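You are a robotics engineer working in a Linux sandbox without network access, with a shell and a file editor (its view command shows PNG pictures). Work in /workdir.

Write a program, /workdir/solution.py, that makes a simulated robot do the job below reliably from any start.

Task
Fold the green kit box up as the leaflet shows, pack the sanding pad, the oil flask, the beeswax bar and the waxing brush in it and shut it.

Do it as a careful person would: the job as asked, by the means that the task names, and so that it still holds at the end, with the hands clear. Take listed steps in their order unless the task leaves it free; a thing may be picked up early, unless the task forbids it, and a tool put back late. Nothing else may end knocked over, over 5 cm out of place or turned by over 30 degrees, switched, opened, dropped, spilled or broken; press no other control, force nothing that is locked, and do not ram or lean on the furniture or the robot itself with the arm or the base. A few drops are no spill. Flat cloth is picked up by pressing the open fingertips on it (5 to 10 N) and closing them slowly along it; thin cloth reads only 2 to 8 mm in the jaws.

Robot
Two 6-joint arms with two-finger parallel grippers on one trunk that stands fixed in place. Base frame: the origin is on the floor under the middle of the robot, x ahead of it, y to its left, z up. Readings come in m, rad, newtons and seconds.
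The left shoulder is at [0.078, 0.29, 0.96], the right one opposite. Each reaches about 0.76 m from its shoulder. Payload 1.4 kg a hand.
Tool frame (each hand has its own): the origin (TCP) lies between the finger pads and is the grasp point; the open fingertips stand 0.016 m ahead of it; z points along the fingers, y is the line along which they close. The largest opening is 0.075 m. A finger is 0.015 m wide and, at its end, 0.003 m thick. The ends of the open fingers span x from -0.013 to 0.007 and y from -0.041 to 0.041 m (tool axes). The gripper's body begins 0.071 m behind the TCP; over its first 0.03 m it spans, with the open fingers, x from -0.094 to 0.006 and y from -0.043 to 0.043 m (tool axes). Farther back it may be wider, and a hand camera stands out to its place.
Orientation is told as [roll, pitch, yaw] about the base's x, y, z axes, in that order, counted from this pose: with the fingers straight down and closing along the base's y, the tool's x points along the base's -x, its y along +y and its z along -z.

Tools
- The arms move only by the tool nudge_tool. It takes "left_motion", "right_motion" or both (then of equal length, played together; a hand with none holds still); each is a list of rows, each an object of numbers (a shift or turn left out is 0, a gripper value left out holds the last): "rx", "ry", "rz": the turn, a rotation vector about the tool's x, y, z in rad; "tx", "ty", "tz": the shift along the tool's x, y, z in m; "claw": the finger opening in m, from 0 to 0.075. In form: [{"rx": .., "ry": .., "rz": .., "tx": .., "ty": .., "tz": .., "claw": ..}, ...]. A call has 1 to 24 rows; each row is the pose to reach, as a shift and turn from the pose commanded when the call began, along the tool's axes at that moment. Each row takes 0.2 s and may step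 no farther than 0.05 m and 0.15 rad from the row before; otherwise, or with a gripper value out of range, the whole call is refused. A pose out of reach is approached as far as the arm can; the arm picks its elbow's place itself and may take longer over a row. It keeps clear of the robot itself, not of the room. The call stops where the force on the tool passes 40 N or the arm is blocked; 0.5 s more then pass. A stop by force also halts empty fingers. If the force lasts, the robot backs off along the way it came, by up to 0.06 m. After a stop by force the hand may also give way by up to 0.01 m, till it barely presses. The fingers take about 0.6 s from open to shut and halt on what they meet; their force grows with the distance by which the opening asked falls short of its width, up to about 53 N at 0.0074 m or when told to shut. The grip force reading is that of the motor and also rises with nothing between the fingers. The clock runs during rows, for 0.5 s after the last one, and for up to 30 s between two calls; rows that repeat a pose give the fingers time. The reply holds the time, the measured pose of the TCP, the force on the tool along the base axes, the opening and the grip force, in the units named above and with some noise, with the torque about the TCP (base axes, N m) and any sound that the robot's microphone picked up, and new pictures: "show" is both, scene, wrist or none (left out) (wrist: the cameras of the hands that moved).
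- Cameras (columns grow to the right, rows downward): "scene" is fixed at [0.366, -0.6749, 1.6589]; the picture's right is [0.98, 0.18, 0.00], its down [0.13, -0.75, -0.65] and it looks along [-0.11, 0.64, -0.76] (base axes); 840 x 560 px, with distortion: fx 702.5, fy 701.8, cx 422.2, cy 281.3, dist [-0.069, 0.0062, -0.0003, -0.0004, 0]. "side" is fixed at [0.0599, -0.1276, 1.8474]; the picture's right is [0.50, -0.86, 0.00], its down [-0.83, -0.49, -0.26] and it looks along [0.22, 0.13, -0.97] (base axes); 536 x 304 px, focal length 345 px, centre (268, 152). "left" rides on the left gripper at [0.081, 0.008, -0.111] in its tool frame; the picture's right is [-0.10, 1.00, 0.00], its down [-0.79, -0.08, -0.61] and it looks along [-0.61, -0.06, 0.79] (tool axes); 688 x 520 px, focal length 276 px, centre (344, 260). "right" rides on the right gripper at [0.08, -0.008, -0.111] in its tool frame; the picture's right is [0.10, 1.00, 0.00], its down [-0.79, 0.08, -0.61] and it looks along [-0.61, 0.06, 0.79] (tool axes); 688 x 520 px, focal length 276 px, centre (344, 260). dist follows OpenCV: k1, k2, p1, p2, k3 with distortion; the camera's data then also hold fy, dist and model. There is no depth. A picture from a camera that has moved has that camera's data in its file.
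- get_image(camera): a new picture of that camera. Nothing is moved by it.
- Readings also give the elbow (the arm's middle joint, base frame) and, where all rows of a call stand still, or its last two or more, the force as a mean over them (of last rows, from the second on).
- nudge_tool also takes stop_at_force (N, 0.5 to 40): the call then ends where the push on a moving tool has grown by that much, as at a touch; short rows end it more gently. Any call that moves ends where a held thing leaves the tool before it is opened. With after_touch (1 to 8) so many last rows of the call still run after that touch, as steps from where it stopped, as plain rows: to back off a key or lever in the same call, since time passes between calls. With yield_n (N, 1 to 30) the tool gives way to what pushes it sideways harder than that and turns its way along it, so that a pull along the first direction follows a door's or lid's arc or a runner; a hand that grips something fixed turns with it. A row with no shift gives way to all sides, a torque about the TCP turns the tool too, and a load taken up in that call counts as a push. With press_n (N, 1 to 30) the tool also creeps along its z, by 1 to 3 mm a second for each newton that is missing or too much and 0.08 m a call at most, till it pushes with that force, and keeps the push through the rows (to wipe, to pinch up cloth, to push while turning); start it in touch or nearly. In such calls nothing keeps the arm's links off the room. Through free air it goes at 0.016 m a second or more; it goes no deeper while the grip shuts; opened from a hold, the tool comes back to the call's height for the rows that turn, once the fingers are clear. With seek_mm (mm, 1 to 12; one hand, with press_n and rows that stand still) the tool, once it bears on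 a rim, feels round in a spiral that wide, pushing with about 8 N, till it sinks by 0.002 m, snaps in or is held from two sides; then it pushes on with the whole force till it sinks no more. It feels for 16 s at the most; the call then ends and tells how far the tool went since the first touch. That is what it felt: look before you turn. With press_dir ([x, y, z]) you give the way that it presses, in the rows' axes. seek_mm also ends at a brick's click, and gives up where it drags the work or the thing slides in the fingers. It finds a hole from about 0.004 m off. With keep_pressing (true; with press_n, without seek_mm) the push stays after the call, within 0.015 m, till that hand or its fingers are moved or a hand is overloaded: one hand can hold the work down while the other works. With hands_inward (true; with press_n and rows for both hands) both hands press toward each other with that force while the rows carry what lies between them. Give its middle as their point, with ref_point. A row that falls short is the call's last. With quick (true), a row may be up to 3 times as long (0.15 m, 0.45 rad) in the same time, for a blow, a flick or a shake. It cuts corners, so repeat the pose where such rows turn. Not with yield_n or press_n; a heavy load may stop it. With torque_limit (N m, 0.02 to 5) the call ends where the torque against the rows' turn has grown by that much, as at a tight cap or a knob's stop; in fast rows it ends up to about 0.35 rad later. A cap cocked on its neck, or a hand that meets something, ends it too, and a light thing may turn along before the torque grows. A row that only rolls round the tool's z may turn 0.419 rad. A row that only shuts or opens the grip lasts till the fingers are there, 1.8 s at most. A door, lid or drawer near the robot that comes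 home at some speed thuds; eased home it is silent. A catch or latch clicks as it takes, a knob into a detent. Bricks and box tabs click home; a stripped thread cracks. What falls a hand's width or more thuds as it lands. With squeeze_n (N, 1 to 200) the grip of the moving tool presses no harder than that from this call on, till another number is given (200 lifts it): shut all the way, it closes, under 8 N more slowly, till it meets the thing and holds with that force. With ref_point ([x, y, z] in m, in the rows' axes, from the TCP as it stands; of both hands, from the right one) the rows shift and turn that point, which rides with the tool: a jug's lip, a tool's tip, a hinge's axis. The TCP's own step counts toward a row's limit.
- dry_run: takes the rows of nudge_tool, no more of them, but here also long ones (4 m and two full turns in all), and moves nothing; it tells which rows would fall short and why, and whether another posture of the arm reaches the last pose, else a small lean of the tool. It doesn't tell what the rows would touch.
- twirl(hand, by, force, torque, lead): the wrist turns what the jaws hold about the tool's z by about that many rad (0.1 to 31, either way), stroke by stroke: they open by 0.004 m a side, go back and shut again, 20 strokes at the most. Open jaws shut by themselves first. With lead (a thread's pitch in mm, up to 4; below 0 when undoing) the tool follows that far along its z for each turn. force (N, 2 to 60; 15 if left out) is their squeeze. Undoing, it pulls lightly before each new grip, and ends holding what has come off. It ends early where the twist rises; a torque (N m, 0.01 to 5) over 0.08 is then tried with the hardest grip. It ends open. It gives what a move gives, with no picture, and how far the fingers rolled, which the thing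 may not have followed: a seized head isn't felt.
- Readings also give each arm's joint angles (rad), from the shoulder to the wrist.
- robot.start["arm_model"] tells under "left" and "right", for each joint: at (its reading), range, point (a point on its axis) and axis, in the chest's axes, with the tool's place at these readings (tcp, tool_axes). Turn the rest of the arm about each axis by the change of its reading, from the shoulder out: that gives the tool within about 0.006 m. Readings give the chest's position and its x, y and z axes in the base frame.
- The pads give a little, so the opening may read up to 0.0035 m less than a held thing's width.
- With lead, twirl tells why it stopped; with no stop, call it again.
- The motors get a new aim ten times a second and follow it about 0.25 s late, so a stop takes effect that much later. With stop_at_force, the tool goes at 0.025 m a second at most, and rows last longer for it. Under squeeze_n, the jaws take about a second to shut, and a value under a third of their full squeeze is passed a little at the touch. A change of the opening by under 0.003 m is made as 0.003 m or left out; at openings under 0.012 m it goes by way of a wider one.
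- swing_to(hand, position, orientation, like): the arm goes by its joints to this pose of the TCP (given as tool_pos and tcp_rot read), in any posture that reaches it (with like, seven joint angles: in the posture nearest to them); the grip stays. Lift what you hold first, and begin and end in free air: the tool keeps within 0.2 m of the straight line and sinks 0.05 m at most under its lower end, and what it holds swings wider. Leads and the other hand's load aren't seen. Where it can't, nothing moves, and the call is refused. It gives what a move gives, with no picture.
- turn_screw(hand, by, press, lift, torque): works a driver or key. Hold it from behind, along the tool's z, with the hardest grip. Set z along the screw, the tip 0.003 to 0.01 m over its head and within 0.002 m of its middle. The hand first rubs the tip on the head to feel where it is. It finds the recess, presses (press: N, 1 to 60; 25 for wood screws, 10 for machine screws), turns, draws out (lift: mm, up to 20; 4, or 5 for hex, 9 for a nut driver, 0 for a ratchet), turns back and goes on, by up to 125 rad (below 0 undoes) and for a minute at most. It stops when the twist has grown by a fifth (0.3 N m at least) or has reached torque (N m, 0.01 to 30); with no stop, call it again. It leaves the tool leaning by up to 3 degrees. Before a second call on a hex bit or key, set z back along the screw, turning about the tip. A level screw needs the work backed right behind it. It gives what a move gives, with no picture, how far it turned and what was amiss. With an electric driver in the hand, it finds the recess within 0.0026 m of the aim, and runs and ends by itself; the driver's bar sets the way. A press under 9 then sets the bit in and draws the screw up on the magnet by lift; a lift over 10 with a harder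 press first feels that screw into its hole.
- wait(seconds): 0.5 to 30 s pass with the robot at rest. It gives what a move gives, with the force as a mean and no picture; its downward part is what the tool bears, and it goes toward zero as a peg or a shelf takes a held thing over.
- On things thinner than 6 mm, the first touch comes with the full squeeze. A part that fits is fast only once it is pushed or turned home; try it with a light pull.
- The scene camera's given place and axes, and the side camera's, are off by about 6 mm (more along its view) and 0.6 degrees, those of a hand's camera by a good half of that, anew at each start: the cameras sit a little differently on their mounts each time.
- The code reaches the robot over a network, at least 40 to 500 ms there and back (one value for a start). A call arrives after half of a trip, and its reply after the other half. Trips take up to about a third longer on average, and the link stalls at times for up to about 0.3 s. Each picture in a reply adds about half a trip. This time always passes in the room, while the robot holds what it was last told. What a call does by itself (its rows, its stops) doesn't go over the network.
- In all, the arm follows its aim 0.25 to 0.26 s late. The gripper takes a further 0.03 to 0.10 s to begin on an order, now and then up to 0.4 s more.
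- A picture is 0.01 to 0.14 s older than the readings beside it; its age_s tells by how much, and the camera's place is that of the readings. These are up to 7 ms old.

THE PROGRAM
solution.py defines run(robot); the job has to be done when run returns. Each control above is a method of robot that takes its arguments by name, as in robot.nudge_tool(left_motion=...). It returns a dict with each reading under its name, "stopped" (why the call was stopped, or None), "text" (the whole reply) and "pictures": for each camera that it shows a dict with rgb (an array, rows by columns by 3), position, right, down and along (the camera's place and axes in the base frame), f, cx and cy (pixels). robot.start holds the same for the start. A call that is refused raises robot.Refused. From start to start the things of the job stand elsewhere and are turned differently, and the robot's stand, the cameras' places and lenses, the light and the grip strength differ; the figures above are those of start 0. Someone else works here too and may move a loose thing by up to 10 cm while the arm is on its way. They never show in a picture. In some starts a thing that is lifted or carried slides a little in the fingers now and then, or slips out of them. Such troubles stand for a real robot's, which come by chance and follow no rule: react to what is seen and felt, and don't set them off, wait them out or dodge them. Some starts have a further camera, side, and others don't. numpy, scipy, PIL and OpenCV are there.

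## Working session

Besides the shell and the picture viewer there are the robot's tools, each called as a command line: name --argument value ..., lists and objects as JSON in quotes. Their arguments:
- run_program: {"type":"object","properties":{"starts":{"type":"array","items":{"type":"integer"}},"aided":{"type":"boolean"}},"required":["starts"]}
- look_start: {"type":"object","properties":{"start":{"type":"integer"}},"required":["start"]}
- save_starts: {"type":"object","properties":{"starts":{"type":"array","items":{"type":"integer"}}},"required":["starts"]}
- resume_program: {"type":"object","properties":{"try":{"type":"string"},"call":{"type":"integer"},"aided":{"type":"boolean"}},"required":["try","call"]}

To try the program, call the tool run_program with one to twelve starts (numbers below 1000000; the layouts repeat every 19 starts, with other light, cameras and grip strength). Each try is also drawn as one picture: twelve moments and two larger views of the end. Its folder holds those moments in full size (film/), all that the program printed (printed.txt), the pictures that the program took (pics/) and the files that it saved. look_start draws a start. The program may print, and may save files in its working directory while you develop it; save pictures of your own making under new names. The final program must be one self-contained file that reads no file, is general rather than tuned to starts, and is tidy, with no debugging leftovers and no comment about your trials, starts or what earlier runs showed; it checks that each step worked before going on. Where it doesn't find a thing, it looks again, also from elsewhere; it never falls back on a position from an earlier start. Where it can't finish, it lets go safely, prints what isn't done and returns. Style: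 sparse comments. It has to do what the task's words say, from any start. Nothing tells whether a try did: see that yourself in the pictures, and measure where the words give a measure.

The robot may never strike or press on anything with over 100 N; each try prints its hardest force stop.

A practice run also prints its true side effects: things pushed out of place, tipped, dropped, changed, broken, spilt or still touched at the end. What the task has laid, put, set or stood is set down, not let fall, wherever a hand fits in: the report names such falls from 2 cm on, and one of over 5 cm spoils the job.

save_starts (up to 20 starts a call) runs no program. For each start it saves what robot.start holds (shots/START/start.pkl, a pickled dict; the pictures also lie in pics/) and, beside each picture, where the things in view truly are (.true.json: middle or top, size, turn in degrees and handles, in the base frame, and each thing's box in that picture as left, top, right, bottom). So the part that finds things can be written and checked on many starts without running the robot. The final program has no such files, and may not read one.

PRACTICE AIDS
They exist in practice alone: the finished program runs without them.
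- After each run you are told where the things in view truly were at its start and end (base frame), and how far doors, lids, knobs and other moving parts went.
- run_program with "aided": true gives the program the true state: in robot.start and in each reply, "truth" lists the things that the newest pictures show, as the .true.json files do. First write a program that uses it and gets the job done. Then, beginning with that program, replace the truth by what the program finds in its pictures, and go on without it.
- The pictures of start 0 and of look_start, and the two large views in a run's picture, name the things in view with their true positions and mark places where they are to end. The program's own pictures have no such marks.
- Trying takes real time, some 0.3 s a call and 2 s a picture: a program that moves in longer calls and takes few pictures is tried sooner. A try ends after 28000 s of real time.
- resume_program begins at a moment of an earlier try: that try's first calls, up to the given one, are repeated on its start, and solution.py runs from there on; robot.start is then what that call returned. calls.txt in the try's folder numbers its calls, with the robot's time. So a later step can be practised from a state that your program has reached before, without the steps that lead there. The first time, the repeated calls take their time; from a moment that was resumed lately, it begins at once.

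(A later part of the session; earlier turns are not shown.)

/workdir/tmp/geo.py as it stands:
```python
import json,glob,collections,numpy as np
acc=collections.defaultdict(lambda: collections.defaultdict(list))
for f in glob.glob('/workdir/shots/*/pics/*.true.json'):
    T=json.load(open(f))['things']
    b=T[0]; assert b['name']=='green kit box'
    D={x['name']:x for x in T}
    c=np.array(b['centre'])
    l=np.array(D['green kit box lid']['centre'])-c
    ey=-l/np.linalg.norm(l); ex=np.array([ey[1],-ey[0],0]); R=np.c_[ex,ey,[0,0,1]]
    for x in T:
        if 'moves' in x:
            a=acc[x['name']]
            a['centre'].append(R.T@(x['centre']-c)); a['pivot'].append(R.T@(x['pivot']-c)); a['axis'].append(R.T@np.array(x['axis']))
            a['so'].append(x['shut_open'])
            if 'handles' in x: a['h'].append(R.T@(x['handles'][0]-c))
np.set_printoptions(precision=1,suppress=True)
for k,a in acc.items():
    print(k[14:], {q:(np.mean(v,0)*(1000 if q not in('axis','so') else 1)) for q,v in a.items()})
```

```bash
cd /workdir; cat src/kin.py src/arm.py src/box.py src/geo.py
```

```text
from itertools import product

import numpy as np
import cv2
from scipy.spatial.distance import cdist
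from scipy.spatial.transform import Rotation as Rot

HANDS = ('left', 'right')
EX, EY, EZ = np.eye(3)
DOWN = np.diag([-1.0, 1.0, -1.0])
rad, deg = np.radians, np.degrees


def unit(v):
    v = np.asarray(v, float)
    return v / np.linalg.norm(v)


def expm(w):
    return cv2.Rodrigues(np.asarray(w, float))[0]


def logm(R):
    return Rot.from_matrix(R).as_rotvec()


def frame(R=np.eye(3), p=(0, 0, 0)):
    T = np.eye(4)
    T[:3, :3], T[:3, 3] = R, p
    return T


def inv(T):
    return frame(T[:3, :3].T, -T[:3, :3].T @ T[:3, 3])


def apply(T, pts):
    return np.asarray(pts, float) @ T[:3, :3].T + T[:3, 3]


def wrap(a):
    return (a + np.pi) % (2 * np.pi) - np.pi


# ---------------------------------------------------------------- arm kinematics
# joints: base yaw, shoulder, elbow, wrist pitch, wrist yaw, roll
UPPER, FORE, FORE_BEND, WRIST = 0.264, 0.2523, 0.2417, 0.074
TOOL_OFFSET = np.array([0.044, 0.0, 0.1667])
Q_LOW = np.array([-2.55, -1.53, 0.27, -1.535, -1.535, -2.059])
Q_HIGH = np.array([2.55, 2.05, 3.05, 1.535, 1.535, 2.059])
BASES = {'left': np.array([0.06, 0.3, 0.96]), 'right': np.array([0.06, -0.3, 0.96])}


def chain(hand, q):
    """The tool's pose, and a point and the axis of each joint."""
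    R = expm(EZ * q[0])
    side = R[:, 1]
    pts = [BASES[hand], BASES[hand] + 0.02 * R[:, 0]]
    pts.append(pts[1] + UPPER * (R @ [np.sin(q[1]), 0, np.cos(q[1])]))
    a = q[1] + q[2] - FORE_BEND
    pts.append(pts[2] + FORE * (R @ [np.sin(a), 0, np.cos(a)]))
    R = R @ expm(EY * (q[1] + q[2] + q[3]))
    pts += 2 * [pts[3] + WRIST * R[:, 2]]
    axes = [EZ, side, side, side, R[:, 0]]
    R = R @ expm(EX * q[4]) @ expm(EZ * q[5])
    axes.append(R[:, 2])
    return frame(R, pts[4] + R @ TOOL_OFFSET), np.array(pts), np.array(axes)


def fk(hand, q):
    return chain(hand, q)[0]


def ik(hand, T):
    """Joint angles of a tool pose, and the length by which the arm falls short (below 0: to spare)."""
    R = T[:3, :3]
    w = T[:3, 3] - R @ TOOL_OFFSET - BASES[hand]
    yaw = np.arctan2(w[1], w[0])
    L = expm(-EZ * yaw) @ R
    pitch = np.arctan2(L[0, 2], L[2, 2]) % (2 * np.pi)
    swing = -np.arcsin(np.clip(L[1, 2], -1, 1))
    roll = np.arctan2(L[1, 0], L[1, 1])
    r = np.hypot(w[0], w[1]) - 0.02 - WRIST * np.sin(pitch)
    h = w[2] - WRIST * np.cos(pitch)
    d = np.hypot(r, h)
    bend = np.arccos(np.clip((d * d - UPPER ** 2 - FORE ** 2) / (2 * UPPER * FORE), -1, 1))
    shoulder = np.arctan2(r, h) - np.arctan2(FORE * np.sin(bend), UPPER + FORE * np.cos(bend))
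    elbow = bend + FORE_BEND
    return np.array([yaw, shoulder, elbow, pitch - shoulder - elbow, swing, roll]), d - UPPER - FORE


def jacobian(hand, q):
    T, pts, axes = chain(hand, q)
    return np.vstack([np.cross(axes, T[:3, 3] - pts).T, axes.T])


def read_pose(reply, hand):
    return frame(Rot.from_euler('xyz', reply[hand + '_tcp_rot']).as_matrix() @ DOWN, reply[hand + '_tool_pos'])


# ---------------------------------------------------------------- true arm pose from the readings
FRICTION = np.array([4.5, 12.0, 10.0, 7.5, 7.5, 7.0]) / 1000
STIFFNESS = np.array([75.0, 75.0, 80.0, 14.0, 12.0, 10.0])
BACKLASH = np.array([3.4, 0.7, 0.3, 0.3, 0.8, 0.7]) / 1000
# joint offsets, sag per N m, base turn and shift, camera turn and shift
PRIOR_MEAN = np.r_[np.zeros(6), 0.001, 0.001, 0.01, 0.01, np.zeros(12)]
PRIOR_SD = np.r_[[0.015] * 3, [0.045] * 3, 0.001, 0.0015, 0.005, 0.008, [0.006] * 3, [0.003] * 3, [0.005] * 3, [0.003] * 3]
TIP_Z = 0.016


def gravity_torques(hand, q):
    T, pts, axes = chain(hand, q)
    mass = np.array([1.47, 0.98, 0.47, 0.4, 0.9])
    at = np.array([(pts[1] + pts[2]) / 2, (pts[2] + pts[3]) / 2, pts[3], pts[4], apply(T, [-0.044, 0, -0.11])])
    out = []
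    for j in range(1, 5):
        lever = mass[j - 1:] @ (at[j - 1:] - pts[j])
        out.append(9.81 * (lever[0] * axes[j][1] - lever[1] * axes[j][0]))
    return np.array(out)


class Arm:
    def __init__(self, hand, start):
        self.hand = hand
        self.x = PRIOR_MEAN.copy()
        self.mount = inv(read_pose(start, hand)) @ cam_pose(start['pictures'][hand])
        self.resync(start)
        self.read(start)

    def resync(self, reply):
        self.cmd = read_pose(reply, self.hand)
        self.aim = self.spring = ik(self.hand, self.cmd)[0]
        self.way, self.bias, self.fade = np.zeros((3, 6))

    def read(self, reply):
        self.q = ik(self.hand, read_pose(reply, self.hand))[0]
        self.lag = np.tanh((ik(self.hand, self.cmd)[0] - self.q) / 0.004)
        self.width = reply[self.hand + '_width']
        self.grip = reply[self.hand + '_grip_force']
        self.force = np.array(reply.get(self.hand + '_mean force', reply[self.hand + '_wrist_force']))

    def true_pose(self, q, lag, x=None, load=None):
        x = self.x if x is None else x
        load = gravity_torques(self.hand, q) if load is None else load
        return frame(expm(x[10:13]), x[13:16]) @ fk(self.hand, q + x[:6] + np.r_[0, x[6:10] * load, 0] - BACKLASH * lag)

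    def camera_mount(self, x=None):
        x = self.x if x is None else x
        return self.mount @ frame(expm(x[16:19]), x[19:22])

    @property
    def pose(self):
        return self.true_pose(self.q, self.lag)

    @property
    def goal(self):
        return self.true_pose(self.aim, np.zeros(6))

    def joints_for(self, T):
        x = self.x
        q, short = ik(self.hand, inv(frame(expm(x[10:13]), x[13:16])) @ T)
        return q - x[:6] - np.r_[0, x[6:10] * gravity_torques(self.hand, q), 0], short

    def command(self, step):
        """The pose to command so that the soft joints come to the step's pose, or push from there with its force."""
        q, short = self.joints_for(step.T)
        if short > 0.02 or (q < Q_LOW - 0.15).any() or (q > Q_HIGH + 0.15).any():
            raise Trouble(f'a pose is out of the {self.hand} arm\'s reach')
        self.bias = np.where(np.abs(self.bias) > np.abs(self.fade), self.bias - self.fade, 0)
        spring = q + self.bias
        if step.push is not None:
            spring = spring + self.levers(q, step.point) @ step.push / STIFFNESS
        self.way = np.clip(self.way + (spring - self.spring) / 0.004, -1, 1)
        self.aim, self.spring = q, spring
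        return fk(self.hand, np.clip(spring + (FRICTION + BACKLASH) * self.way, Q_LOW, Q_HIGH))

    def levers(self, q, point=(0, 0, TIP_Z)):
        T, pts, axes = chain(self.hand, q)
        return np.cross(axes, apply(T, point) - pts)

    def load(self, offsets):
        """The force at the fingertips that goes with these deflections of the joints."""
        return np.linalg.lstsq(self.levers(self.q) / (FRICTION * STIFFNESS)[:, None], offsets / FRICTION, rcond=None)[0]

    def make_up(self, gain, limit):
        self.bias = self.bias + gain * (self.aim - self.q + BACKLASH * self.lag)
        self.bias *= min(1.0, limit / (np.linalg.norm(self.load(self.bias)) + 1e-9))

    def rows(self, targets):
        out = []
        for T, claw in targets:
            D = inv(self.cmd) @ T
            out.append(dict(zip(('tx', 'ty', 'tz', 'rx', 'ry', 'rz'), map(float, np.r_[D[:3, 3], logm(D[:3, :3])]))))
            if claw is not None:
                out[-1]['claw'] = float(np.clip(claw, 0, OPEN))
        self.cmd = targets[-1][0]
        return out


def between(A, B, t):
    return frame(A[:3, :3] @ expm(logm(A[:3, :3].T @ B[:3, :3]) * t), A[:3, 3] + (B[:3, 3] - A[:3, 3]) * t)


def line(A, B, step=0.03, turn=0.12):
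    n = int(max(np.linalg.norm(B[:3, 3] - A[:3, 3]) / step, np.linalg.norm(logm(A[:3, :3].T @ B[:3, :3])) / turn)) + 1
    return [between(A, B, (i + 1) / n) for i in range(n)]


def tool(z, x=None, y=None):
    """Tool axes with z along z and with x or y as near as can be to the given way."""
    z = unit(z)
    x = np.cross(y, z) if x is None else np.asarray(x, float)
    x = unit(x - z * (x @ z))
    return np.c_[x, np.cross(z, x), z]


def at_point(R, point, own=(0, 0, TIP_Z)):
    """The tool pose with axes R that puts the hand's own point at the given point."""
    return frame(R, np.asarray(point, float) - R @ np.asarray(own, float))


# ---------------------------------------------------------------- the box
# Flat, in mm: the base's middle is the origin, the front wall lies toward +y and the lid toward -y.
TABLE = 0.74
CARD = 0.003


def panel_table():
    """For each panel: its parent, a point of its crease, the way it runs from there, and its outline."""
    def rect(x0, x1, y0, y1):
        return [(x0, y0), (x1, y0), (x1, y1), (x0, y1)]
    wing = [(87.1, -134), (96, -136), (105.5, -142.3), (114.5, -152.8), (123.3, -166.5), (131.8, -183), (131.8, -242.4), (87.1, -259.5)]
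    ear = [(95, 70.8), (142.6, 70.8), (142.6, 112), (132.7, 131), (95, 131)]
    table = {
        'base': (None, (0, 0), (1, 0), rect(-91.5, 91.5, -74.1, 74.1)),
        'front wall': ('base', (0, 74.1), (0, 1), rect(-92.8, 92.8, 74.1, 127)),
        'wall top': ('front wall', (0, 127), (0, 1), rect(-88.8, 88.8, 127, 134)),
        'inner wall': ('wall top', (0, 134), (0, 1), [(-88.6, 134), (88.6, 134), (85.3, 186), (-85.3, 186)]),
        'back wall': ('base', (0, -74.1), (0, -1), rect(-91.8, 91.8, -127.1, -74.1)),
        'lid': ('back wall', (0, -127.1), (0, -1), rect(-87.3, 87.3, -264.9, -127.1)),
        'flap': ('lid', (0, -264.9), (0, -1), [(-82, -264.9), (82, -264.9), (71.5, -309.4), (-71.5, -309.4)])}
    for s, name in ((1, 'left'), (-1, 'right')):
        table[name + ' side'] = ('base', (91.5 * s, 0), (s, 0), rect(91.5 * s, 144.6 * s, -72.2, 72.2))
        table[name + ' wing'] = ('lid', (87.1 * s, -212), (s, 0), [(x * s, y) for x, y in wing])
        for t, end in ((1, 'front'), (-1, 'back')):
            table[f'{name} {end} ear'] = (name + ' side', (118.8 * s, 70.8 * t), (0, t), [(x * s, y * t) for x, y in ear])
    return table


class Panel:
    """Its own frame lies in the crease, x running out along the card and z out of its inner face."""

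    def __init__(self, parent, pivot, out, outline):
        self.parent = parent
        self.flat = frame(np.c_[[*out, 0], [-out[1], out[0], 0], EZ], np.r_[pivot, 1.5] / 1000)
        self.outline = apply(inv(self.flat), np.c_[outline, np.full(len(outline), 1.5)] / 1000)
        self.low, self.high = self.outline.min(0) - EZ * CARD / 2, self.outline.max(0) + EZ * CARD / 2
        self.length = self.high[0]


PANELS = {name: Panel(*entry) for name, entry in panel_table().items()}
LINKS = {name: inv(PANELS[p.parent].flat) @ p.flat if p.parent else p.flat for name, p in PANELS.items()}


def bend(angle):
    c, s = np.cos(rad(angle)), np.sin(rad(angle))
    return frame([[c, 0, -s], [0, 1, 0], [s, 0, c]])


def kept_angle(angle):
    """What a crease keeps of a fold."""
    return max(0.0, 0.56 * (angle - 12), 0.65 * angle - 14.4)


class Box:
    def __init__(self, pose, angles=None):
        self.pose, self.angles = pose, dict(angles or dict.fromkeys(PANELS, 0.0))
        self.frames = {}
        for name, panel in PANELS.items():
            self.frames[name] = self.frames.get(panel.parent, pose) @ LINKS[name] @ bend(self.angles[name])

    def folded(self, angles):
        return Box(self.pose, {**self.angles, **angles})

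    def moved(self, pose):
        return Box(pose, self.angles)

    def crease(self, name):
        return self.frames[PANELS[name].parent] @ LINKS[name]

    def gaps(self, spheres, names=PANELS):
        out = np.full(len(spheres), 1.0)
        for name in names:
            F, panel = self.frames[name], PANELS[name]
            p = (spheres[:, :3] - F[:3, 3]) @ F[:3, :3]
            out = np.minimum(out, np.linalg.norm(p - np.clip(p, panel.low, panel.high), axis=1))
        return out - spheres[:, 3]


# ---------------------------------------------------------------- shapes of the hands
OPEN = 0.075
# a finger from its tip back, in mm: z, the x of its sloping back, its thickness; its front is at x = 7
PROFILE = np.array([(16, -3, 1.5), (-13, -25, 6), (-36, -48, 14), (-55, -92, 21), (-71, -92, 21)])


def finger_at(z):
    return [np.interp(-z, -PROFILE[:, 0], PROFILE[:, i]) for i in (1, 2)]


def finger_spheres():
    out = []
    for z in (15, 9, 2, -6, -15, -25, -37, -50, -64):
        back, thick = finger_at(z)
        out += [(x, thick / 2, z, thick / 2) for x in np.linspace(back + thick / 4, 7 - thick / 2, int((7 - back) / max(thick, 9)) + 2)]
    return np.array(out) / 1000


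def finger_edges():
    out = []
    for z in np.arange(16, -56, -1.5):
        back, thick = finger_at(z)
        out += [(x, y, z) for x in (7, back) for y in (0, thick)]
    return np.array(out) / 1000


FINGER, EDGES = finger_spheres(), finger_edges()
BODY = np.array([(x, y, -86, 19) for x in (-80, -56, -32, -8) for y in (-29, 0, 29)] + [(-44, 0, z, 32) for z in (-115, -140, -165, -190)]
                + [(x, 0, -123, 9) for x in (0, 15, 30, 45, 60)] + [(86, 0, -120, 24)]) / 1000
# how far each sphere of an arm lies behind the fingertips
SETBACK = np.r_[np.tile(TIP_Z - FINGER[:, 2], 2), TIP_Z - BODY[:, 2], np.full(14, 0.3)]


def arm_spheres(hand, T, width, q):
    own = np.vstack([(FINGER + [0, width / 2, 0, 0]) * [1, s, 1, 1] for s in (1, -1)] + [BODY])
    _, pts, axes = chain(hand, q)
    links = [np.r_[pts[4] + 0.06 * s * axes[4], 0.04] for s in (1, -1)] + [np.r_[pts[3], 0.05]]
    links += [np.r_[a + (b - a) * t, 0.045] for a, b, n in ((pts[3], pts[2], 6), (pts[2], pts[1], 5)) for t in np.arange(1, n + 1) / n]
    return np.vstack([np.c_[apply(T, own[:, :3]), own[:, 3]], links])


def gaps_between(A, B):
    return (cdist(A[:, :3], B[:, :3]) - B[:, 3]).min(1) - A[:, 3]


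def gaps_to_block(spheres, F, low, high):
    p = (spheres[:, :3] - F[:3, 3]) @ F[:3, :3]
    return np.linalg.norm(p - np.clip(p, low, high), axis=1) - spheres[:, 3]


def turn(axis, degrees):
    return expm(np.asarray(axis, float) * rad(degrees))


def shifted(T, by):
    return frame(T[:3, :3], T[:3, 3] + by)
```

```bash
cd /workdir; cat src/rig.py src/dev.py
```

```text
# ---------------------------------------------------------------- moving
HOPELESS = 60


class Trouble(Exception):
    pass


class Step:
    """A pose of the hand, with its opening, the force that it pushes with, and the box as it then stands.

    Where the work can give way in one direction only, that is its normal, and load is the force expected along it.
    """

    def __init__(self, T, claw=None, push=None, point=(0, 0, TIP_Z), box=None, normal=None, load=0.0, slant=None):
        self.T, self.claw, self.push, self.point, self.box = T, claw, push, point, box
        self.normal, self.load, self.slant = normal, load, slant


def tip_of(T):
    return apply(T, (0, 0, TIP_Z))


def other(hand):
    return HANDS[hand == 'left']


class Rig:
    def __init__(self, robot):
        self.robot, self.reply = robot, robot.start
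        self.arms = {hand: Arm(hand, robot.start) for hand in HANDS}
        self.box = None
        self.leaflet_x = 0.55
        self.sounds = []
        self.holder = self.holding = None

    def note(self, reply):
        self.reply = reply
        for arm in self.arms.values():
            arm.read(reply)
        self.sounds += [word for word in ('click', 'thud') if word in reply['text']]

    def send(self, paths, rest=0, **options):
        """Plays the steps of one or both hands; tells whether they ran to their end."""
        count = max(map(len, paths.values())) + rest
        rows, last = [], {hand: self.arms[hand].cmd for hand in paths}
        for i in range(count):
            steps = {hand: path[min(i, len(path) - 1)] for hand, path in paths.items()}
            goal = {hand: self.arms[hand].command(step) for hand, step in steps.items()}
            parts = max(len(line(last[hand], goal[hand], 0.048, 0.145)) for hand in paths)
            rows += [{hand: (between(last[hand], goal[hand], (j + 1) / parts), steps[hand].claw) for hand in paths} for j in range(parts)]
            last = goal
        for k in range(0, len(rows), 24):
            motions = {hand + '_motion': self.arms[hand].rows([row[hand] for row in rows[k:k + 24]]) for hand in paths}
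            reply = self.robot.nudge_tool(**motions, **options)
            if reply['stopped']:
                print('stopped:', reply['stopped'])
                for hand in paths:
                    self.arms[hand].resync(reply)
            self.note(reply)
            if reply['stopped']:
                return False
        return True

    def move(self, hand, T, claw=None, step=0.03, **options):
        return self.send({hand: [Step(P, claw) for P in line(self.arms[hand].goal, T, step)]}, **options)

    def follow(self, hand, steps, limit=14.0, gain=0.7):
        """Goes step by step against a load, making up for what the soft joints fall short."""
        arm = self.arms[hand]
        free, extra = arm.bias, 0.0
        for step in steps:
            if step.normal is not None:
                force = np.clip(0.7 * step.load + extra, 0, limit)
                arm.bias = free + arm.levers(arm.q) @ (force * step.slant) / STIFFNESS
            self.send({hand: [step]})
            if step.normal is None:
                arm.make_up(gain, limit)
            else:
                behind = (tip_of(step.T) - tip_of(arm.pose)) @ step.normal
                extra = force - 0.7 * step.load + gain * behind / ((arm.levers(arm.q) @ step.normal) ** 2 / STIFFNESS).sum()
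            self.trace(hand, step)

    def trace(self, hand, step):
        pass

    def ease(self, hand, steps, rows=5):
        """Goes through the steps while giving up what follow has made up."""
        arm = self.arms[hand]
        arm.fade = arm.bias / rows
        self.send({hand: steps}, rest=max(0, rows - len(steps)))
        arm.bias, arm.fade = np.zeros(6), np.zeros(6)

    # ------------------------------------------------------------ choosing how to hold the hand
    def spheres(self, hand):
        arm = self.arms[hand]
        return arm_spheres(hand, arm.pose, arm.width, arm.q)

    def swept(self, hand, steps):
        arm = self.arms[hand]
        return np.vstack([arm_spheres(hand, s.T, arm.width if s.claw is None else s.claw, arm.joints_for(s.T)[0]) for s in steps])

    def reach_cost(self, hand, T):
        q, short = self.arms[hand].joints_for(T)
        over = np.maximum(np.maximum(Q_LOW - q, q - Q_HIGH) + rad(12), 0) / rad(6)
        return (over ** 4).sum() + (max(0, short + 0.04) / 0.018) ** 4, q

    def room_cost(self, hand, step, q, rival, free=False):
        """How near the arm comes to the furniture, the box and the other arm; free: the fingertips count too."""
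        S = arm_spheres(hand, step.T, self.arms[hand].width if step.claw is None else step.claw, q)
        want = np.clip(0.2 * SETBACK - 0.006, 0.015 if free else -1, 0.025)
        near = (SETBACK > 0.05) | free
        leaflet = frame(turn(EY, 33), (self.leaflet_x, 0, TABLE))
        gaps = {'table': (S[:, 2] - S[:, 3] - TABLE - want)[near],
                'leaflet': gaps_to_block(S, leaflet, (0, -0.22, 0), (0.15, 0.26, 0.31)) - np.maximum(want, 0.004),
                'stand': (gaps_to_block(S, np.eye(4), (-0.3, -0.5, 0), (0.15, 0.5, 0.89)) - 0.02)[:-5],
                'box': ((step.box or self.box).gaps(S) - want * 0.7)[near],
                'arm': gaps_between(S, rival) - 0.02 if rival is not None else np.ones(1)}
        self.tight = {name: gap.min() for name, gap in gaps.items()}
        return sum((max(0, -gap) / 0.006) ** 3 for gap in self.tight.values())

    def cost(self, hand, steps, rival, ceiling=np.inf, free=False):
        reach = [self.reach_cost(hand, step.T) for step in steps]
        worst = max(c for c, _ in reach) + sum(np.abs(a[1] - b[1]).max() > 2.5 for a, b in zip(reach, reach[1:])) * 100
        room = 0.0
        for step, (_, q) in zip(steps, reach):
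            if worst + room >= ceiling:
                break
            room = max(room, self.room_cost(hand, step, q, rival, free))
        return worst + room

    def choose(self, hand, options, steps_of, rival=None, ceiling=HOPELESS):
        """Of (dislike, option) pairs, the option whose steps are best in reach and clear, and its cost."""
        best, pick = ceiling, None
        for dislike, option in sorted(options, key=lambda pair: pair[0]):
            if dislike >= best:
                break
            cost = dislike + self.cost(hand, steps_of(option), rival, best - dislike)
            if cost < best:
                best, pick = cost, option
        return pick, best

    # ------------------------------------------------------------ through free air
    def joint_path(self, hand, poses):
        arm = self.arms[hand]
        qs = [arm.joints_for(T)[0] for T in poses]
        out = []
        for a, b in zip(qs, qs[1:]):
            count = int(np.abs(b - a).max() / 0.11) + 1
            out += [arm.true_pose(a + (b - a) * (i + 1) / count, np.zeros(6)) for i in range(count)]
        return out

    def raised(self, hand, T, height):
        """The pose lifted till the fingertips are that high over the table, drawn in as far as the reach needs."""
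        T = shifted(T, EZ * max(0, TABLE + height - apply(T, (0, 0, TIP_Z))[2]))
        inward = unit((BASES[hand] - T[:3, 3]) * [1, 1, 0])
        q = self.arms[hand].joints_for(T)[0]
        for _ in range(12):
            q, short = self.arms[hand].joints_for(T)
            if short < -0.01:
                break
            T = shifted(T, 0.01 * inward)
        return self.arms[hand].true_pose(np.clip(q, Q_LOW + 0.04, Q_HIGH - 0.04), np.zeros(6))

    def travel(self, hand, T, claw=None):
        """Up from where the hand is, over, and down to the pose."""
        arm, rival = self.arms[hand], self.spheres(other(hand))
        here, best = arm.goal, (np.inf, None)
        for dislike, height, by_home in ((0, 0.08, False), (0.5, 0.12, False), (1, 0.17, False), (1.5, 0.23, False), (2, 0.12, True), (3, 0.2, True)):
            if dislike >= best[0]:
                break
            top, over = self.raised(hand, here, height), self.raised(hand, T, height)
            across = self.joint_path(hand, [top] + [home_pose(hand)] * by_home + [over])
            cost = dislike + max(self.room_cost(hand, Step(P, claw), arm.joints_for(P)[0], rival, True) for P in [top] + across)
            if cost < best[0]:
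                best = cost, [Step(P) for P in self.joint_path(hand, [here] + line(here, top)[:-1] + [top])], across + self.joint_path(hand, line(over, T, 0.025))
        self.travel_cost = best[0]
        return self.send({hand: best[1] + [Step(P, claw) for P in best[2] + [T]]})


def home_pose(hand):
    return frame(DOWN, (0.33, 0.33 if hand == 'left' else -0.36, TABLE + 0.19))

import pickle, base64, zlib
np.set_printoptions(precision=1, suppress=True, linewidth=170)
def short(n): return ''.join(w[0] for w in n.split()) if ' ' in n else n[:2]
class DevRig(Rig):
    parts = 1; verbose = True
    def __init__(self, robot, state=None):
        self.calls = 0; self.true = dict.fromkeys(PANELS, 0.0); self.things = {}; self.log = []
        if state:
            self.__dict__.update(pickle.loads(zlib.decompress(base64.b64decode(state))))
            for k in ('arms',): self.arms = {h: Arm.__new__(Arm) for h in HANDS}
            for h in HANDS: self.arms[h].__dict__.update(self.arm_dicts[h])
            self.box = Box(*self.box_state); self.robot = robot; self.sounds = []
            self.holding = self.hold_state and Step(*self.hold_state)
            self.calls -= 1
        else: Rig.__init__(self, robot); self.calls = -1
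        self.note(robot.start)
    def mark(self, name):
        d = {k: v for k, v in self.__dict__.items() if k not in ('robot', 'reply', 'arms', 'box', 'holding', 'log')}
        s = getattr(self, 'holding', None)
        d.update(arm_dicts={h: a.__dict__ for h, a in self.arms.items()}, box_state=(self.box.pose, self.box.angles), hold_state=s and (s.T, s.claw, s.push, s.point))
        open(f'ck_{name}_{self.calls}.txt', 'w').write(base64.b64encode(zlib.compress(pickle.dumps(d))).decode())
        print('MARK', name, self.calls, 't', self.reply['time'], self.status())
    def note(self, r):
        Rig.note(self, r); self.calls += 1
        if 'click' in r['text'] or 'thud' in r['text']: print('  SOUND', [l for l in r['text'].split('\n') if 'click' in l or 'thud' in l])
        for x in r.get('truth') or []:
            if 'now' in x: self.true[x['name'][14:].replace('lid wing', 'wing').replace('lid flap', 'flap')] = x['now']
            else: self.things[x['name']] = x
    def true_pose(self):
        b = self.things['green kit box']
        return frame(turn(EZ, b['yaw'] + 180), (*b['centre'][:2], TABLE))
    def peek(self): self.box = Box(self.true_pose(), self.true)
    def status(self):
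        if 'green kit box' not in self.things: return ''
        b = self.things['green kit box']
        return ' '.join(f'{short(k)}={v:.0f}' for k, v in self.true.items() if abs(v) > 1.5) + f" | {b['centre'][0]:.3f} {b['centre'][1]:.3f} {b['yaw']:.0f}" + (f" tilt {b['tilt']}" if b['tilt'] else '')
    def trace(self, h, s):
        if self.verbose:
            a = self.arms[h]; B = self.box.pose[:3, :3]
            want = ' '.join(f'{short(k)}:{v:.0f}' for k, v in s.box.angles.items() if abs(v - self.box.angles[k]) > .5) if s.box else ''
            print(f'   {h[0]} {want} err', (apply(a.pose, (0, 0, TIP_Z)) - apply(s.T, (0, 0, TIP_Z))) @ B * 1000, 'load', a.load(a.spring - a.q) @ B, f'w {a.width * 1000:.0f}/{-1 if s.claw is None else s.claw * 1000:.0f} g {a.grip:.0f}', self.status())
    def planned(self, hand, what, option, cost, steps_of):
        tight = {}; reach = 0
        for s in steps_of(option):
            c, q = self.reach_cost(hand, s.T); reach = max(reach, c); self.room_cost(hand, s, q, self.spheres(other(hand)))
            for k, v in self.tight.items(): tight[k] = min(v, tight.get(k, 1))
        print(f'{hand[0]} {what}', str(option).replace('np.float64', ''), f'cost {cost:.1f} reach {reach:.1f}', {k: round(v * 1000) for k, v in tight.items() if v < 0})
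    def snap(self, *cams):
        for c in cams:
            r = self.robot.get_image(camera=c); p = r['pictures'][c]; self.note(r)
            if c in HANDS: a = self.arms[c]; p['C'] = a.pose @ a.camera_mount()
            self.log.append(dict(cam=c, p=p, true=dict(self.true), B=self.true_pose(), things=dict(self.things), poses={h: a.pose for h, a in self.arms.items()}, widths={h: a.width for h, a in self.arms.items()}))
def run(robot):
    g = DevRig(robot, STATE)
    try: play(g)
    except Trouble as e: print('TROUBLE', e)
    pickle.dump(g.log, open('log.pkl', 'wb'))
STATE = None
```

```bash
cd /workdir; cat src/fold.py src/vis0.py
```

```text
# ---------------------------------------------------------------- folding
CREASE = 2.3  # N m per radian and metre of crease


def hand_axes(F, tilt, lean, roll, skew=0):
    """Pointing at a panel that lies flat in F, tilted over its crease and leaning along it; at roll 0 the jaws close across it."""
    return F[:3, :3] @ turn(EY, -tilt) @ turn(EZ, skew) @ turn(EX, -lean) @ turn(EZ, roll) @ tool(-EZ, x=EY)


def finger_points(claw, side):
    sides = (1, -1) if side == 0 else (side,)
    return np.vstack([(EDGES + [0, claw / 2, 0]) * [1, s, 1] for s in sides])


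def against(box, name, R, along, overlap, side=0, back=0.0, flank=True):
    """The pose in which a finger of the shut hand (side 0: both) touches a panel's outer face, its tip that far from the free edge,
    and the place on the panel where it touches. With flank, a panel that has not come upright yet is met by the finger's flank on its edge.
    """
    F, panel = box.frames[name], PANELS[name]
    out, normal = F[:3, 0], F[:3, 2]
    edge = apply(F, (panel.length, along, -CARD / 2))
    if flank and normal[2] > 0:
        tip, away = edge - EZ * min(overlap, edge[2] - TABLE - 0.003), np.cross(F[:3, 1], EZ)
    else:
        tip, away = edge - overlap * out, -normal
    T = at_point(R, tip, (0.002, 0, TIP_Z))
    p = (apply(T, finger_points(0, side)) - edge) @ F[:3, :3]
    depth = p[:, 2] / -(away @ normal)
    reach = p[:, 0] + depth * (away @ out)
    on = (reach < 0.001) & (p[:, 1] + along > panel.low[1]) & (p[:, 1] + along < panel.high[1])
    first = np.argmax(np.where(on, depth, -1 - reach))
    return shifted(T, away * (back + depth[first])), (panel.length + reach[first], along + p[first, 1])


def pushing(box, name, T, load):
    """A step that pushes a panel on, slanting toward its crease while it lies low so that its edge stays on the finger."""
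    F = box.frames[name]
    return Step(T, 0.0, box=box, normal=F[:3, 2], load=load, slant=F[:3, 2] - F[:3, 0] * np.interp(F[2, 2], (0.2, 0.9), (0.1, 1.0)))


def hold_steps(box, option, force=26.0):
    name, spot, heading, lean, roll = option
    R = turn(EZ, heading) @ turn(EY, lean) @ turn(EZ, roll) @ DOWN
    own = (0.007 if R[2, 0] < 0 else -0.003, 0, TIP_Z)
    return [Step(at_point(R, apply(box.frames[name], (*spot, CARD / 2)), own), 0.0, -force * EZ, own)]


def hold_options(hand, box, holds):
    options = []
    for rank, (name, spot) in enumerate(holds):
        way = BASES[hand] - apply(box.frames[name], (*spot, 0))
        home = deg(np.arctan2(way[1], way[0]))
        options += [(0.4 * rank + (swing / 60) ** 2 + ((lean - 38) / 16) ** 2 + (roll % 180 != 0) * 0.3, (name, spot, round(home + swing), lean, roll))
                    for swing, lean, roll in product(range(-80, 81, 20), (15, 28, 38, 46), range(0, 360, 45))]
    return options


def take_hold(rig, hand, step):
    rig.travel(hand, shifted(step.T, 0.012 * EZ), 0.0)
    rig.send({hand: [Step(step.T, 0.0, step.push * part, step.point) for part in (0, 0.2, 0.5, 0.8, 1)]}, rest=1)
    rig.holder, rig.holding = hand, step


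def let_go(rig):
    if rig.holder:
        hand, step = rig.holder, rig.holding
        rig.holder = None
        rig.send({hand: [Step(step.T, 0.0, step.push * part, step.point) for part in (0.6, 0.3, 0)] + [Step(shifted(step.T, z * EZ)) for z in (0.01, 0.03)]})


def assign(rig, what, options, steps_of, holds):
    """Chooses which hand does a job and how, and has the other one hold the box down."""
    box, plans = rig.box, []
    if rig.holder and rig.held in holds:
        hand = other(rig.holder)
        option, cost = rig.choose(hand, options, steps_of, rig.spheres(rig.holder))
        plans.append((cost - 3, hand, option, None))
    for hand in HANDS:
        ceiling = min([HOPELESS] + [plan[0] for plan in plans])
        option, cost = rig.choose(hand, options, steps_of, None, ceiling)
        if option is None:
            continue
        helper = other(hand)
        hold, _ = rig.choose(helper, hold_options(helper, box, holds), lambda o: hold_steps(box, o), rig.swept(hand, steps_of(option)), 400)
        if hold is None:
            continue
        steps = hold_steps(box, hold)
        option, cost = rig.choose(hand, options, steps_of, rig.swept(helper, steps))
        plans.append((cost + rig.cost(helper, steps, None) + 0.4 * holds.index(hold[:2]), hand, option, hold))
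    cost, hand, option, hold = min(plans, key=lambda plan: plan[0], default=(0, None, None, None))
    if option is None:
        raise Trouble(f'no way to {what}')
    if hold:
        let_go(rig)
        step, = hold_steps(box, hold)
        if gaps_between(rig.spheres(hand), rig.swept(other(hand), [step])).min() < 0.08:
            rig.travel(hand, home_pose(hand))
        take_hold(rig, other(hand), step)
        rig.held = hold[:2]
    rig.planned(hand, what, (option, hold), cost, lambda _: steps_of(option))
    return hand, option


def peel(rig, names, places, holds, down=20.0, squeeze=16.0):
    """Lifts a flat panel's edge: one fingertip pins the card inside the crease, the other pinches the edge up."""
    box = rig.box
    H = box.crease(names[0])
    length = sum(PANELS[name].length for name in names)
    rest = sum(box.angles[name] for name in names)

    def grip(option, angle, inside=0.012, pin=None):
        along, lean, roll, skew, _ = option
        span = np.array([inside + length * np.cos(rad(angle)) + 0.005 * (angle == 0), length * np.sin(rad(angle))])
        R = hand_axes(H, deg(np.arctan2(span[1], span[0])) - 3, lean, roll, skew)
        width = min(OPEN, np.linalg.norm(span) / np.cos(rad(skew)))
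        own = np.array([0.007 if R[2, 0] < -0.02 else -0.003, np.sign(-R[:, 1] @ H[:3, 0]) * width / 2, TIP_Z])
        pin = apply(H, (-inside, along, CARD / 2)) if pin is None else pin
        return Step(at_point(R, pin, own), width, -down * EZ, own, box.folded({name: (rest + angle) / len(names) for name in names}))

    options = [(i * 0.2 + (lean / 25) ** 2 + (skew / 7) ** 2 + ((50 - top) / 8) ** 2, (along, lean, roll, skew, top))
               for (i, along), lean, roll, skew, top in product(enumerate(places), (0, 15, -15, 28, -28, 38, -38), (0, 180), (0, 10, -10, 18, -18), (50, 43, 36, 29))]
    hand, option = assign(rig, 'lift the ' + names[-1], options, lambda o: [grip(o, angle) for angle in (0, o[-1])], holds)
    arm, start, top = rig.arms[hand], grip(option, 0), option[-1]
    middle = start.point * [1, 0.6, 1]
    rig.travel(hand, shifted(start.T, (0.012 + length * np.sin(rad(rest))) * EZ), start.claw)
    rig.follow(hand, [Step(shifted(start.T, 0.006 * EZ))] * 2, limit=3)
    rig.send({hand: [Step(start.T, None, start.push * part, middle) for part in (0, 0.4, 1)]}, rest=1)
    rig.send({hand: [Step(start.T, 0.0, start.push, middle)]}, rest=5, squeeze_n=squeeze)
    pin = apply(arm.pose, start.point * [1, arm.width / start.claw, 1])
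    pin[2] = TABLE + CARD
    inside = max(0.0, arm.width * np.cos(rad(option[3])) - length + 0.001)
    steps = [grip(option, angle, inside, pin) for angle in np.linspace(0, top, top // 3)[1:]]
    for step in steps:
        step.claw = None
    for part in np.array_split(steps, rig.parts):
        rig.send({hand: list(part)})
        rig.trace(hand, part[-1])
    lifted = arm.width > length - 0.008
    last = steps[-1]
    rig.send({hand: [Step(last.T, OPEN, last.push, last.point)]}, rest=2, squeeze_n=200)
    rig.ease(hand, [Step(last.T, None, last.push * 0.4, last.point), Step(last.T), Step(shifted(last.T, 0.015 * EZ))])
    rig.box = box.folded({name: kept_angle((rest + top - 4) / len(names)) for name in names})
    return lifted


def overhang(R, F):
    """How far the shut fingers' flank that faces the crease hangs over."""
    p = finger_points(0, 0) @ R.T
    low, high = p[p[:, 2] < p[:, 2].min() + 0.005], p[p[:, 2] < p[:, 2].min() + 0.025]
    return deg(np.arctan2((low @ F[:3, 0]).min() - (high @ F[:3, 0]).min(), 0.02))


def fold_over(rig, name, top, places, holds):
    """Pushes a raised panel over with the shut fingers, then lets it spring back to what it keeps."""
    box, panel = rig.box, PANELS[name]
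    H, rest = box.crease(name), box.angles[name]
    deep = 0.38 * panel.length
    first = min(deep, panel.length * np.sin(rad(rest)) - 0.003)

    def push(option, angle, back=0.0):
        along, tilt, lean, roll = option
        now = box.folded({name: angle})
        overlap = np.interp(angle, (55, 90), (first, deep))
        T, _ = against(now, name, hand_axes(H, tilt, lean, roll), along, overlap, back=back)
        moment = CREASE * (panel.high[1] - panel.low[1]) * rad(angle - max(rest, kept_angle(angle)))
        return pushing(now, name, T, moment / (panel.length - overlap * (angle > 85)))

    hang = {pose: overhang(hand_axes(H, *pose), H) for pose in product((-25, -15, -5, 5, 15, 25), (0, 15, -15, 30, -30, 42, -42), range(0, 360, 45))}
    options = [(i * 0.2 + (max(0, h + 5) / 12) ** 2 + (pose[0] / 30) ** 2 + (pose[1] / 30) ** 2 + (pose[2] % 90 != 0) * 0.3, (along, *pose))
               for i, along in enumerate(places) for pose, h in hang.items() if h < 45]
    hand, option = assign(rig, 'fold the ' + name, options, lambda o: [push(o, rest, 0.008), push(o, 80), push(o, top)], holds)
    start = push(option, rest, 0.006).T
    rig.travel(hand, shifted(start, 0.004 * EZ), 0.0)
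    rig.follow(hand, [Step(start)] * 2, limit=3)
    angles = np.linspace(rest, top, int((top - rest) / 9) + 2)
    rig.follow(hand, [push(option, angle, -0.002 * (angle < 45)) for angle in angles] + [push(option, top)])
    kept = kept_angle(top)
    rig.ease(hand, [push(option, angle) for angle in np.linspace(top, kept - 10, 12)] + [push(option, kept - 10, 0.006)], rows=8)
    rig.box = box.folded({name: kept})


def fold_ear(rig, name, holds, top=157):
    """One finger sweeps the ear in, the other backs the side wall, and the jaws close the fold."""
    box = rig.box
    H, rest = box.crease(name), box.angles[name]
    wall = box.frames[PANELS[name].parent]
    upward = np.sign(H[2, 1])

    def touch(option, angle, back=0.0):
        tilts, lean, side = option
        tilt = rad(np.interp(angle, (20, 110), tilts))
        R = tool(-wall[:3, 0] * np.cos(tilt) - wall[:3, 2] * np.sin(tilt), y=side * wall[:3, 2]) @ turn(EY, lean)
        overlap = np.interp(angle, (80, 150), (0.016, 0.026))
        return against(box.folded({name: angle}), name, R, -0.009 * upward, overlap, side, back, flank=False)

    def push(option, angle, back=0.0):
        T, side = touch(option, angle, back)[0], option[2]
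        behind = (apply(T, finger_points(0, -side)[::4]) - wall[:3, 3]) @ wall[:3, :3]
        claw = np.clip(behind[behind[:, 0] < 0.053, 2].max() + CARD / 2 + np.interp(angle, (90, 130), (0.006, 0)), 0, OPEN) if angle > 15 else 0.0
        return Step(T @ frame(p=(0, -side * claw / 2, 0)), claw, box=box.folded({name: angle}))

    def tipping(option, angle):
        """A touch high up and near the crease would tip the side wall instead of turning the ear."""
        out, along = touch(option, angle)[1]
        return (0.027 + upward * along) / max(out, 0.005) * np.cos(rad(angle))

    options = [((first / 25) ** 2 + (last / 8) ** 2 + (lean / 25) ** 2 + sum((tipping(option, angle) / 0.9) ** 4 for angle in (25, 50)), option)
               for first, last, lean, side in product((-10, 0, 15, 30), (0, 8, 16), (0, 12, -12, 24, -24, 34, -34), (1, -1))
               for option in [((first, last), lean, side)]]
    hand, option = assign(rig, 'fold the ' + name, options, lambda o: [push(o, rest, 0.012), push(o, 50), push(o, 100), push(o, top)], holds)
    rig.travel(hand, push(option, rest, 0.012).T, 0.0)
    angles = np.linspace(rest, top, int((top - rest) / 15) + 2)
    rig.follow(hand, [push(option, angle) for angle in angles] + [push(option, top)], limit=6)
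    kept = kept_angle(top)
    rig.ease(hand, [push(option, angle) for angle in np.linspace(top, kept - 8, 10)])
    rig.box = box.folded({name: kept})


FRONT = ('front wall', 'wall top', 'inner wall')


def roll_front(rig, holds):
    """Pushes the front wall up by its inner wall, rolls that over the ears and pinches its tabs home."""
    box = rig.box
    H = box.crease('front wall')
    rest = sum(box.angles[name] for name in FRONT)
    first = min(0.022, apply(box.frames['inner wall'], (0.052, 0, -CARD / 2))[2] - TABLE - 0.003)

    def state(total):
        wall = np.interp(total, (rest, rest + 30, 160), (box.angles['front wall'], 24, 90))
        return box.folded({'front wall': wall, 'wall top': (total - wall) / 2, 'inner wall': (total - wall) / 2})

    def push(option, total, back=0.0):
        along, tilt, lean, roll = option
        now = state(total)
        R = hand_axes(H, np.interp(total, (60, 150, 195, 255), (tilt, -15, -22, 0)), lean, roll)
        side = np.sign(-R[:, 1] @ H[:3, 0])
        if total < 150:
            T, _ = against(now, 'inner wall', R, along, np.interp(total, (55, 90), (first, 0.022)), back=back)
            return pushing(now, 'inner wall', T, np.interp(total, (rest, 45, 90), (0, 1.4, 2.4))) if total < 80 else Step(T, 0.0, box=now)
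        T, _ = against(now, 'inner wall', R, along, np.interp(total, (150, 270), (0.022, 0.014)), side, back, flank=False)
        behind = (apply(T, finger_points(0, -side)[::4]) - H[:3, 3]) @ H[:3, :3]
        needed = (CARD / 2 - behind[behind[:, 2] < max(0.055, behind[:, 2].min() + 0.002), 0].min()) / abs(R[:, 1] @ H[:3, 0])
        claw = np.clip(needed + np.interp(total, (170, 205), (0.012, 0)), 0, OPEN)
        return Step(T @ frame(p=(0, -side * claw / 2, 0)), claw, box=now)

    options = [((along / 0.02) ** 2 + ((tilt + 15) / 12) ** 2 + (lean / 18) ** 2, (along, tilt, lean, roll))
               for along, tilt, lean, roll in product((0, 0.015, -0.015), (-15, -5, 5, 15), (0, 12, -12, 24, -24), (0, 180))]
    hand, option = assign(rig, 'fold the front wall', options, lambda o: [push(o, rest, 0.008)] + [push(o, total) for total in (100, 149, 185, 220, 270)], holds)
    start = push(option, rest, 0.006).T
    rig.travel(hand, shifted(start, 0.004 * EZ), 0.0)
    rig.follow(hand, [Step(start)] * 2, limit=3)
    rig.follow(hand, [push(option, total, -0.002 * (total < 45)) for total in np.linspace(rest, 260, 26)])
    home = push(option, 270)
    rig.send({hand: [Step(home.T, 0.0)]}, rest=4, squeeze_n=40)
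    rig.trace(hand, home)
    rig.ease(hand, [Step(home.T, 0.03)])
    rig.box = state(270).folded({name: 90 for name in PANELS if 'side' in name or 'front ear' in name})

from scipy.optimize import least_squares
from scipy.ndimage import map_coordinates
HALF = [(0, -309.4), (71.5, -309.4), (82, -265.9), (87.3, -265.9), (87.3, -259.5), (131.8, -242.4), (131.8, -183), (123.3, -166.5), (114.5, -152.8), (105.5, -142.3), (96, -136), (87.6, -134), (87.6, -128.5),
        (91.8, -128.5), (91.8, -72), (95, -72), (95, -131), (132.7, -131), (142.6, -112), (142.6, -72.2), (144.6, -72.2), (144.6, 72.2), (142.6, 72.2),
        (142.6, 112), (132.7, 131), (94.8, 131), (94.8, 72), (92.8, 72), (92.8, 128.4), (89, 128.4), (88.6, 134), (85.3, 186), (67.5, 186), (66, 189), (34, 189), (32.5, 186), (0, 186)]
SLOT = [(32, 65.5), (32, 69.8), (68.3, 69.8), (68.3, 65.5), (32, 65.5)]

def outline_samples(half=HALF, slot=SLOT, step=5.0):
    P, N, I = [], [], []
    k = 0
    for poly in (half, slot):
        poly = np.array(poly, float)
        for a, b in zip(poly[:-1], poly[1:]):
            L = np.linalg.norm(b - a); k += 1
            if L < 8: continue
            n = max(1, int((L - 5) / step))
            t = (2.5 + (np.arange(n) + .5) / n * (L - 5)) / L
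            for s in (1, -1):
                P.append((a + t[:, None] * (b - a)) * [s, 1]); N.append(np.tile(np.array([(b - a)[1], -(b - a)[0]]) / L * [s, 1], (n, 1))); I += [k - 1] * n
    P, N = np.vstack(P), np.vstack(N)
    return np.c_[P / 1000, np.full(len(P), 0.003)], np.c_[N, np.zeros(len(N))], np.array(I)

def cam_pose(p):
    R = np.c_[p['right'], p['down'], p['along']]
    u, _, v = np.linalg.svd(R)
    return frame(u @ v, p['position'])

def project(p, C, pts):
    q = (np.asarray(pts) - C[:3, 3]) @ C[:3, :3]
    z = np.maximum(q[..., 2], 1e-3)
    x, y = q[..., 0] / z, q[..., 1] / z
    if 'dist' in p:
        r2 = np.minimum(x * x + y * y, 2.0); k = p['dist']; f = 1 + k[0] * r2 + k[1] * r2 * r2
        x, y = x * f + 2 * k[2] * x * y + k[3] * (r2 + 2 * x * x), y * f + k[2] * (r2 + 2 * y * y) + 2 * k[3] * x * y
    return np.stack([x * p['f'] + p['cx'] - 0.5, y * p.get('fy', p['f']) + p['cy'] - 0.5], -1), q[..., 2]

def greenness(rgb):
    im = cv2.GaussianBlur(rgb.astype('f4'), (0, 0), 0.6)
    return (im[..., 1] - im[..., 0]) / (im[..., 1] + im[..., 0] + 10), im

def fit_flat(p, C, P, N, searches=(30, 30, 20, 12, 6, 4, 3, 3), mask=None):
    g, im = greenness(p['rgb']); H, W = g.shape
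    for it, S in enumerate(searches):
        uv, z = project(p, C, P); uv2, _ = project(p, C, P + 1e-4 * N); uv3, _ = project(p, C, P + 1e-4 * np.cross(N, EZ))
        t = uv3 - uv; t /= np.linalg.norm(t, axis=1)[:, None] + 1e-12; n = np.c_[t[:, 1], -t[:, 0]]; n *= np.sign(((uv2 - uv) * n).sum(1))[:, None]
        ok = (z > 0.02) & (uv[:, 0] > 4) & (uv[:, 0] < W - 5) & (uv[:, 1] > 4) & (uv[:, 1] < H - 5)
        s = np.arange(-S - 1, S + 1.01, 0.5)
        Q = uv[:, None] + s[None, :, None] * n[:, None]
        prof = map_coordinates(g, [Q[..., 1], Q[..., 0]], order=1, mode='nearest')
        d = prof[:, :-4] - prof[:, 4:]
        if mask is not None: d = d * (1 - map_coordinates(mask, [Q[:, 2:-2, 1], Q[:, 2:-2, 0]], order=0, mode='nearest'))
        d = d * (prof[:, :-4] > 0.1)
        j = np.clip((d * (1 - 0.4 * (s[2:-2] / S) ** 2)).argmax(1), 1, d.shape[1] - 2); i = np.arange(len(j))
        a, b, c = d[i, j - 1], d[i, j], d[i, j + 1]
        off = s[2:-2][j] + 0.5 * np.clip(0.5 * (a - c) / np.minimum(a - 2 * b + c, -1e-6), -1, 1)
        ok &= b > 0.08
        tgt = uv + off[:, None] * n
        def res(x):
            u, _ = project(p, C @ frame(expm(x[:3]), x[3:]), P[ok])
            return np.r_[((u - tgt[ok]) * n[ok]).sum(1), x[:3] / 0.03, x[3:] / 0.01]
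        r = least_squares(res, np.zeros(6), loss='cauchy', f_scale=max(0.5, S / 6), x_scale=[.01] * 3 + [.002] * 3, max_nfev=15)
        C = C @ frame(expm(r.x[:3]), r.x[3:])
    return C, ok, r.fun[:-6], tgt, n, np.linalg.inv(r.jac.T @ r.jac)

def box_frame(T):
    D = {x['name']: x for x in T}
    b = D['green kit box']; c = np.array(b['centre']); c[2] = 0.74
    a = rad(b['yaw'] + 180)
    return frame(expm(EZ * a), c)
```

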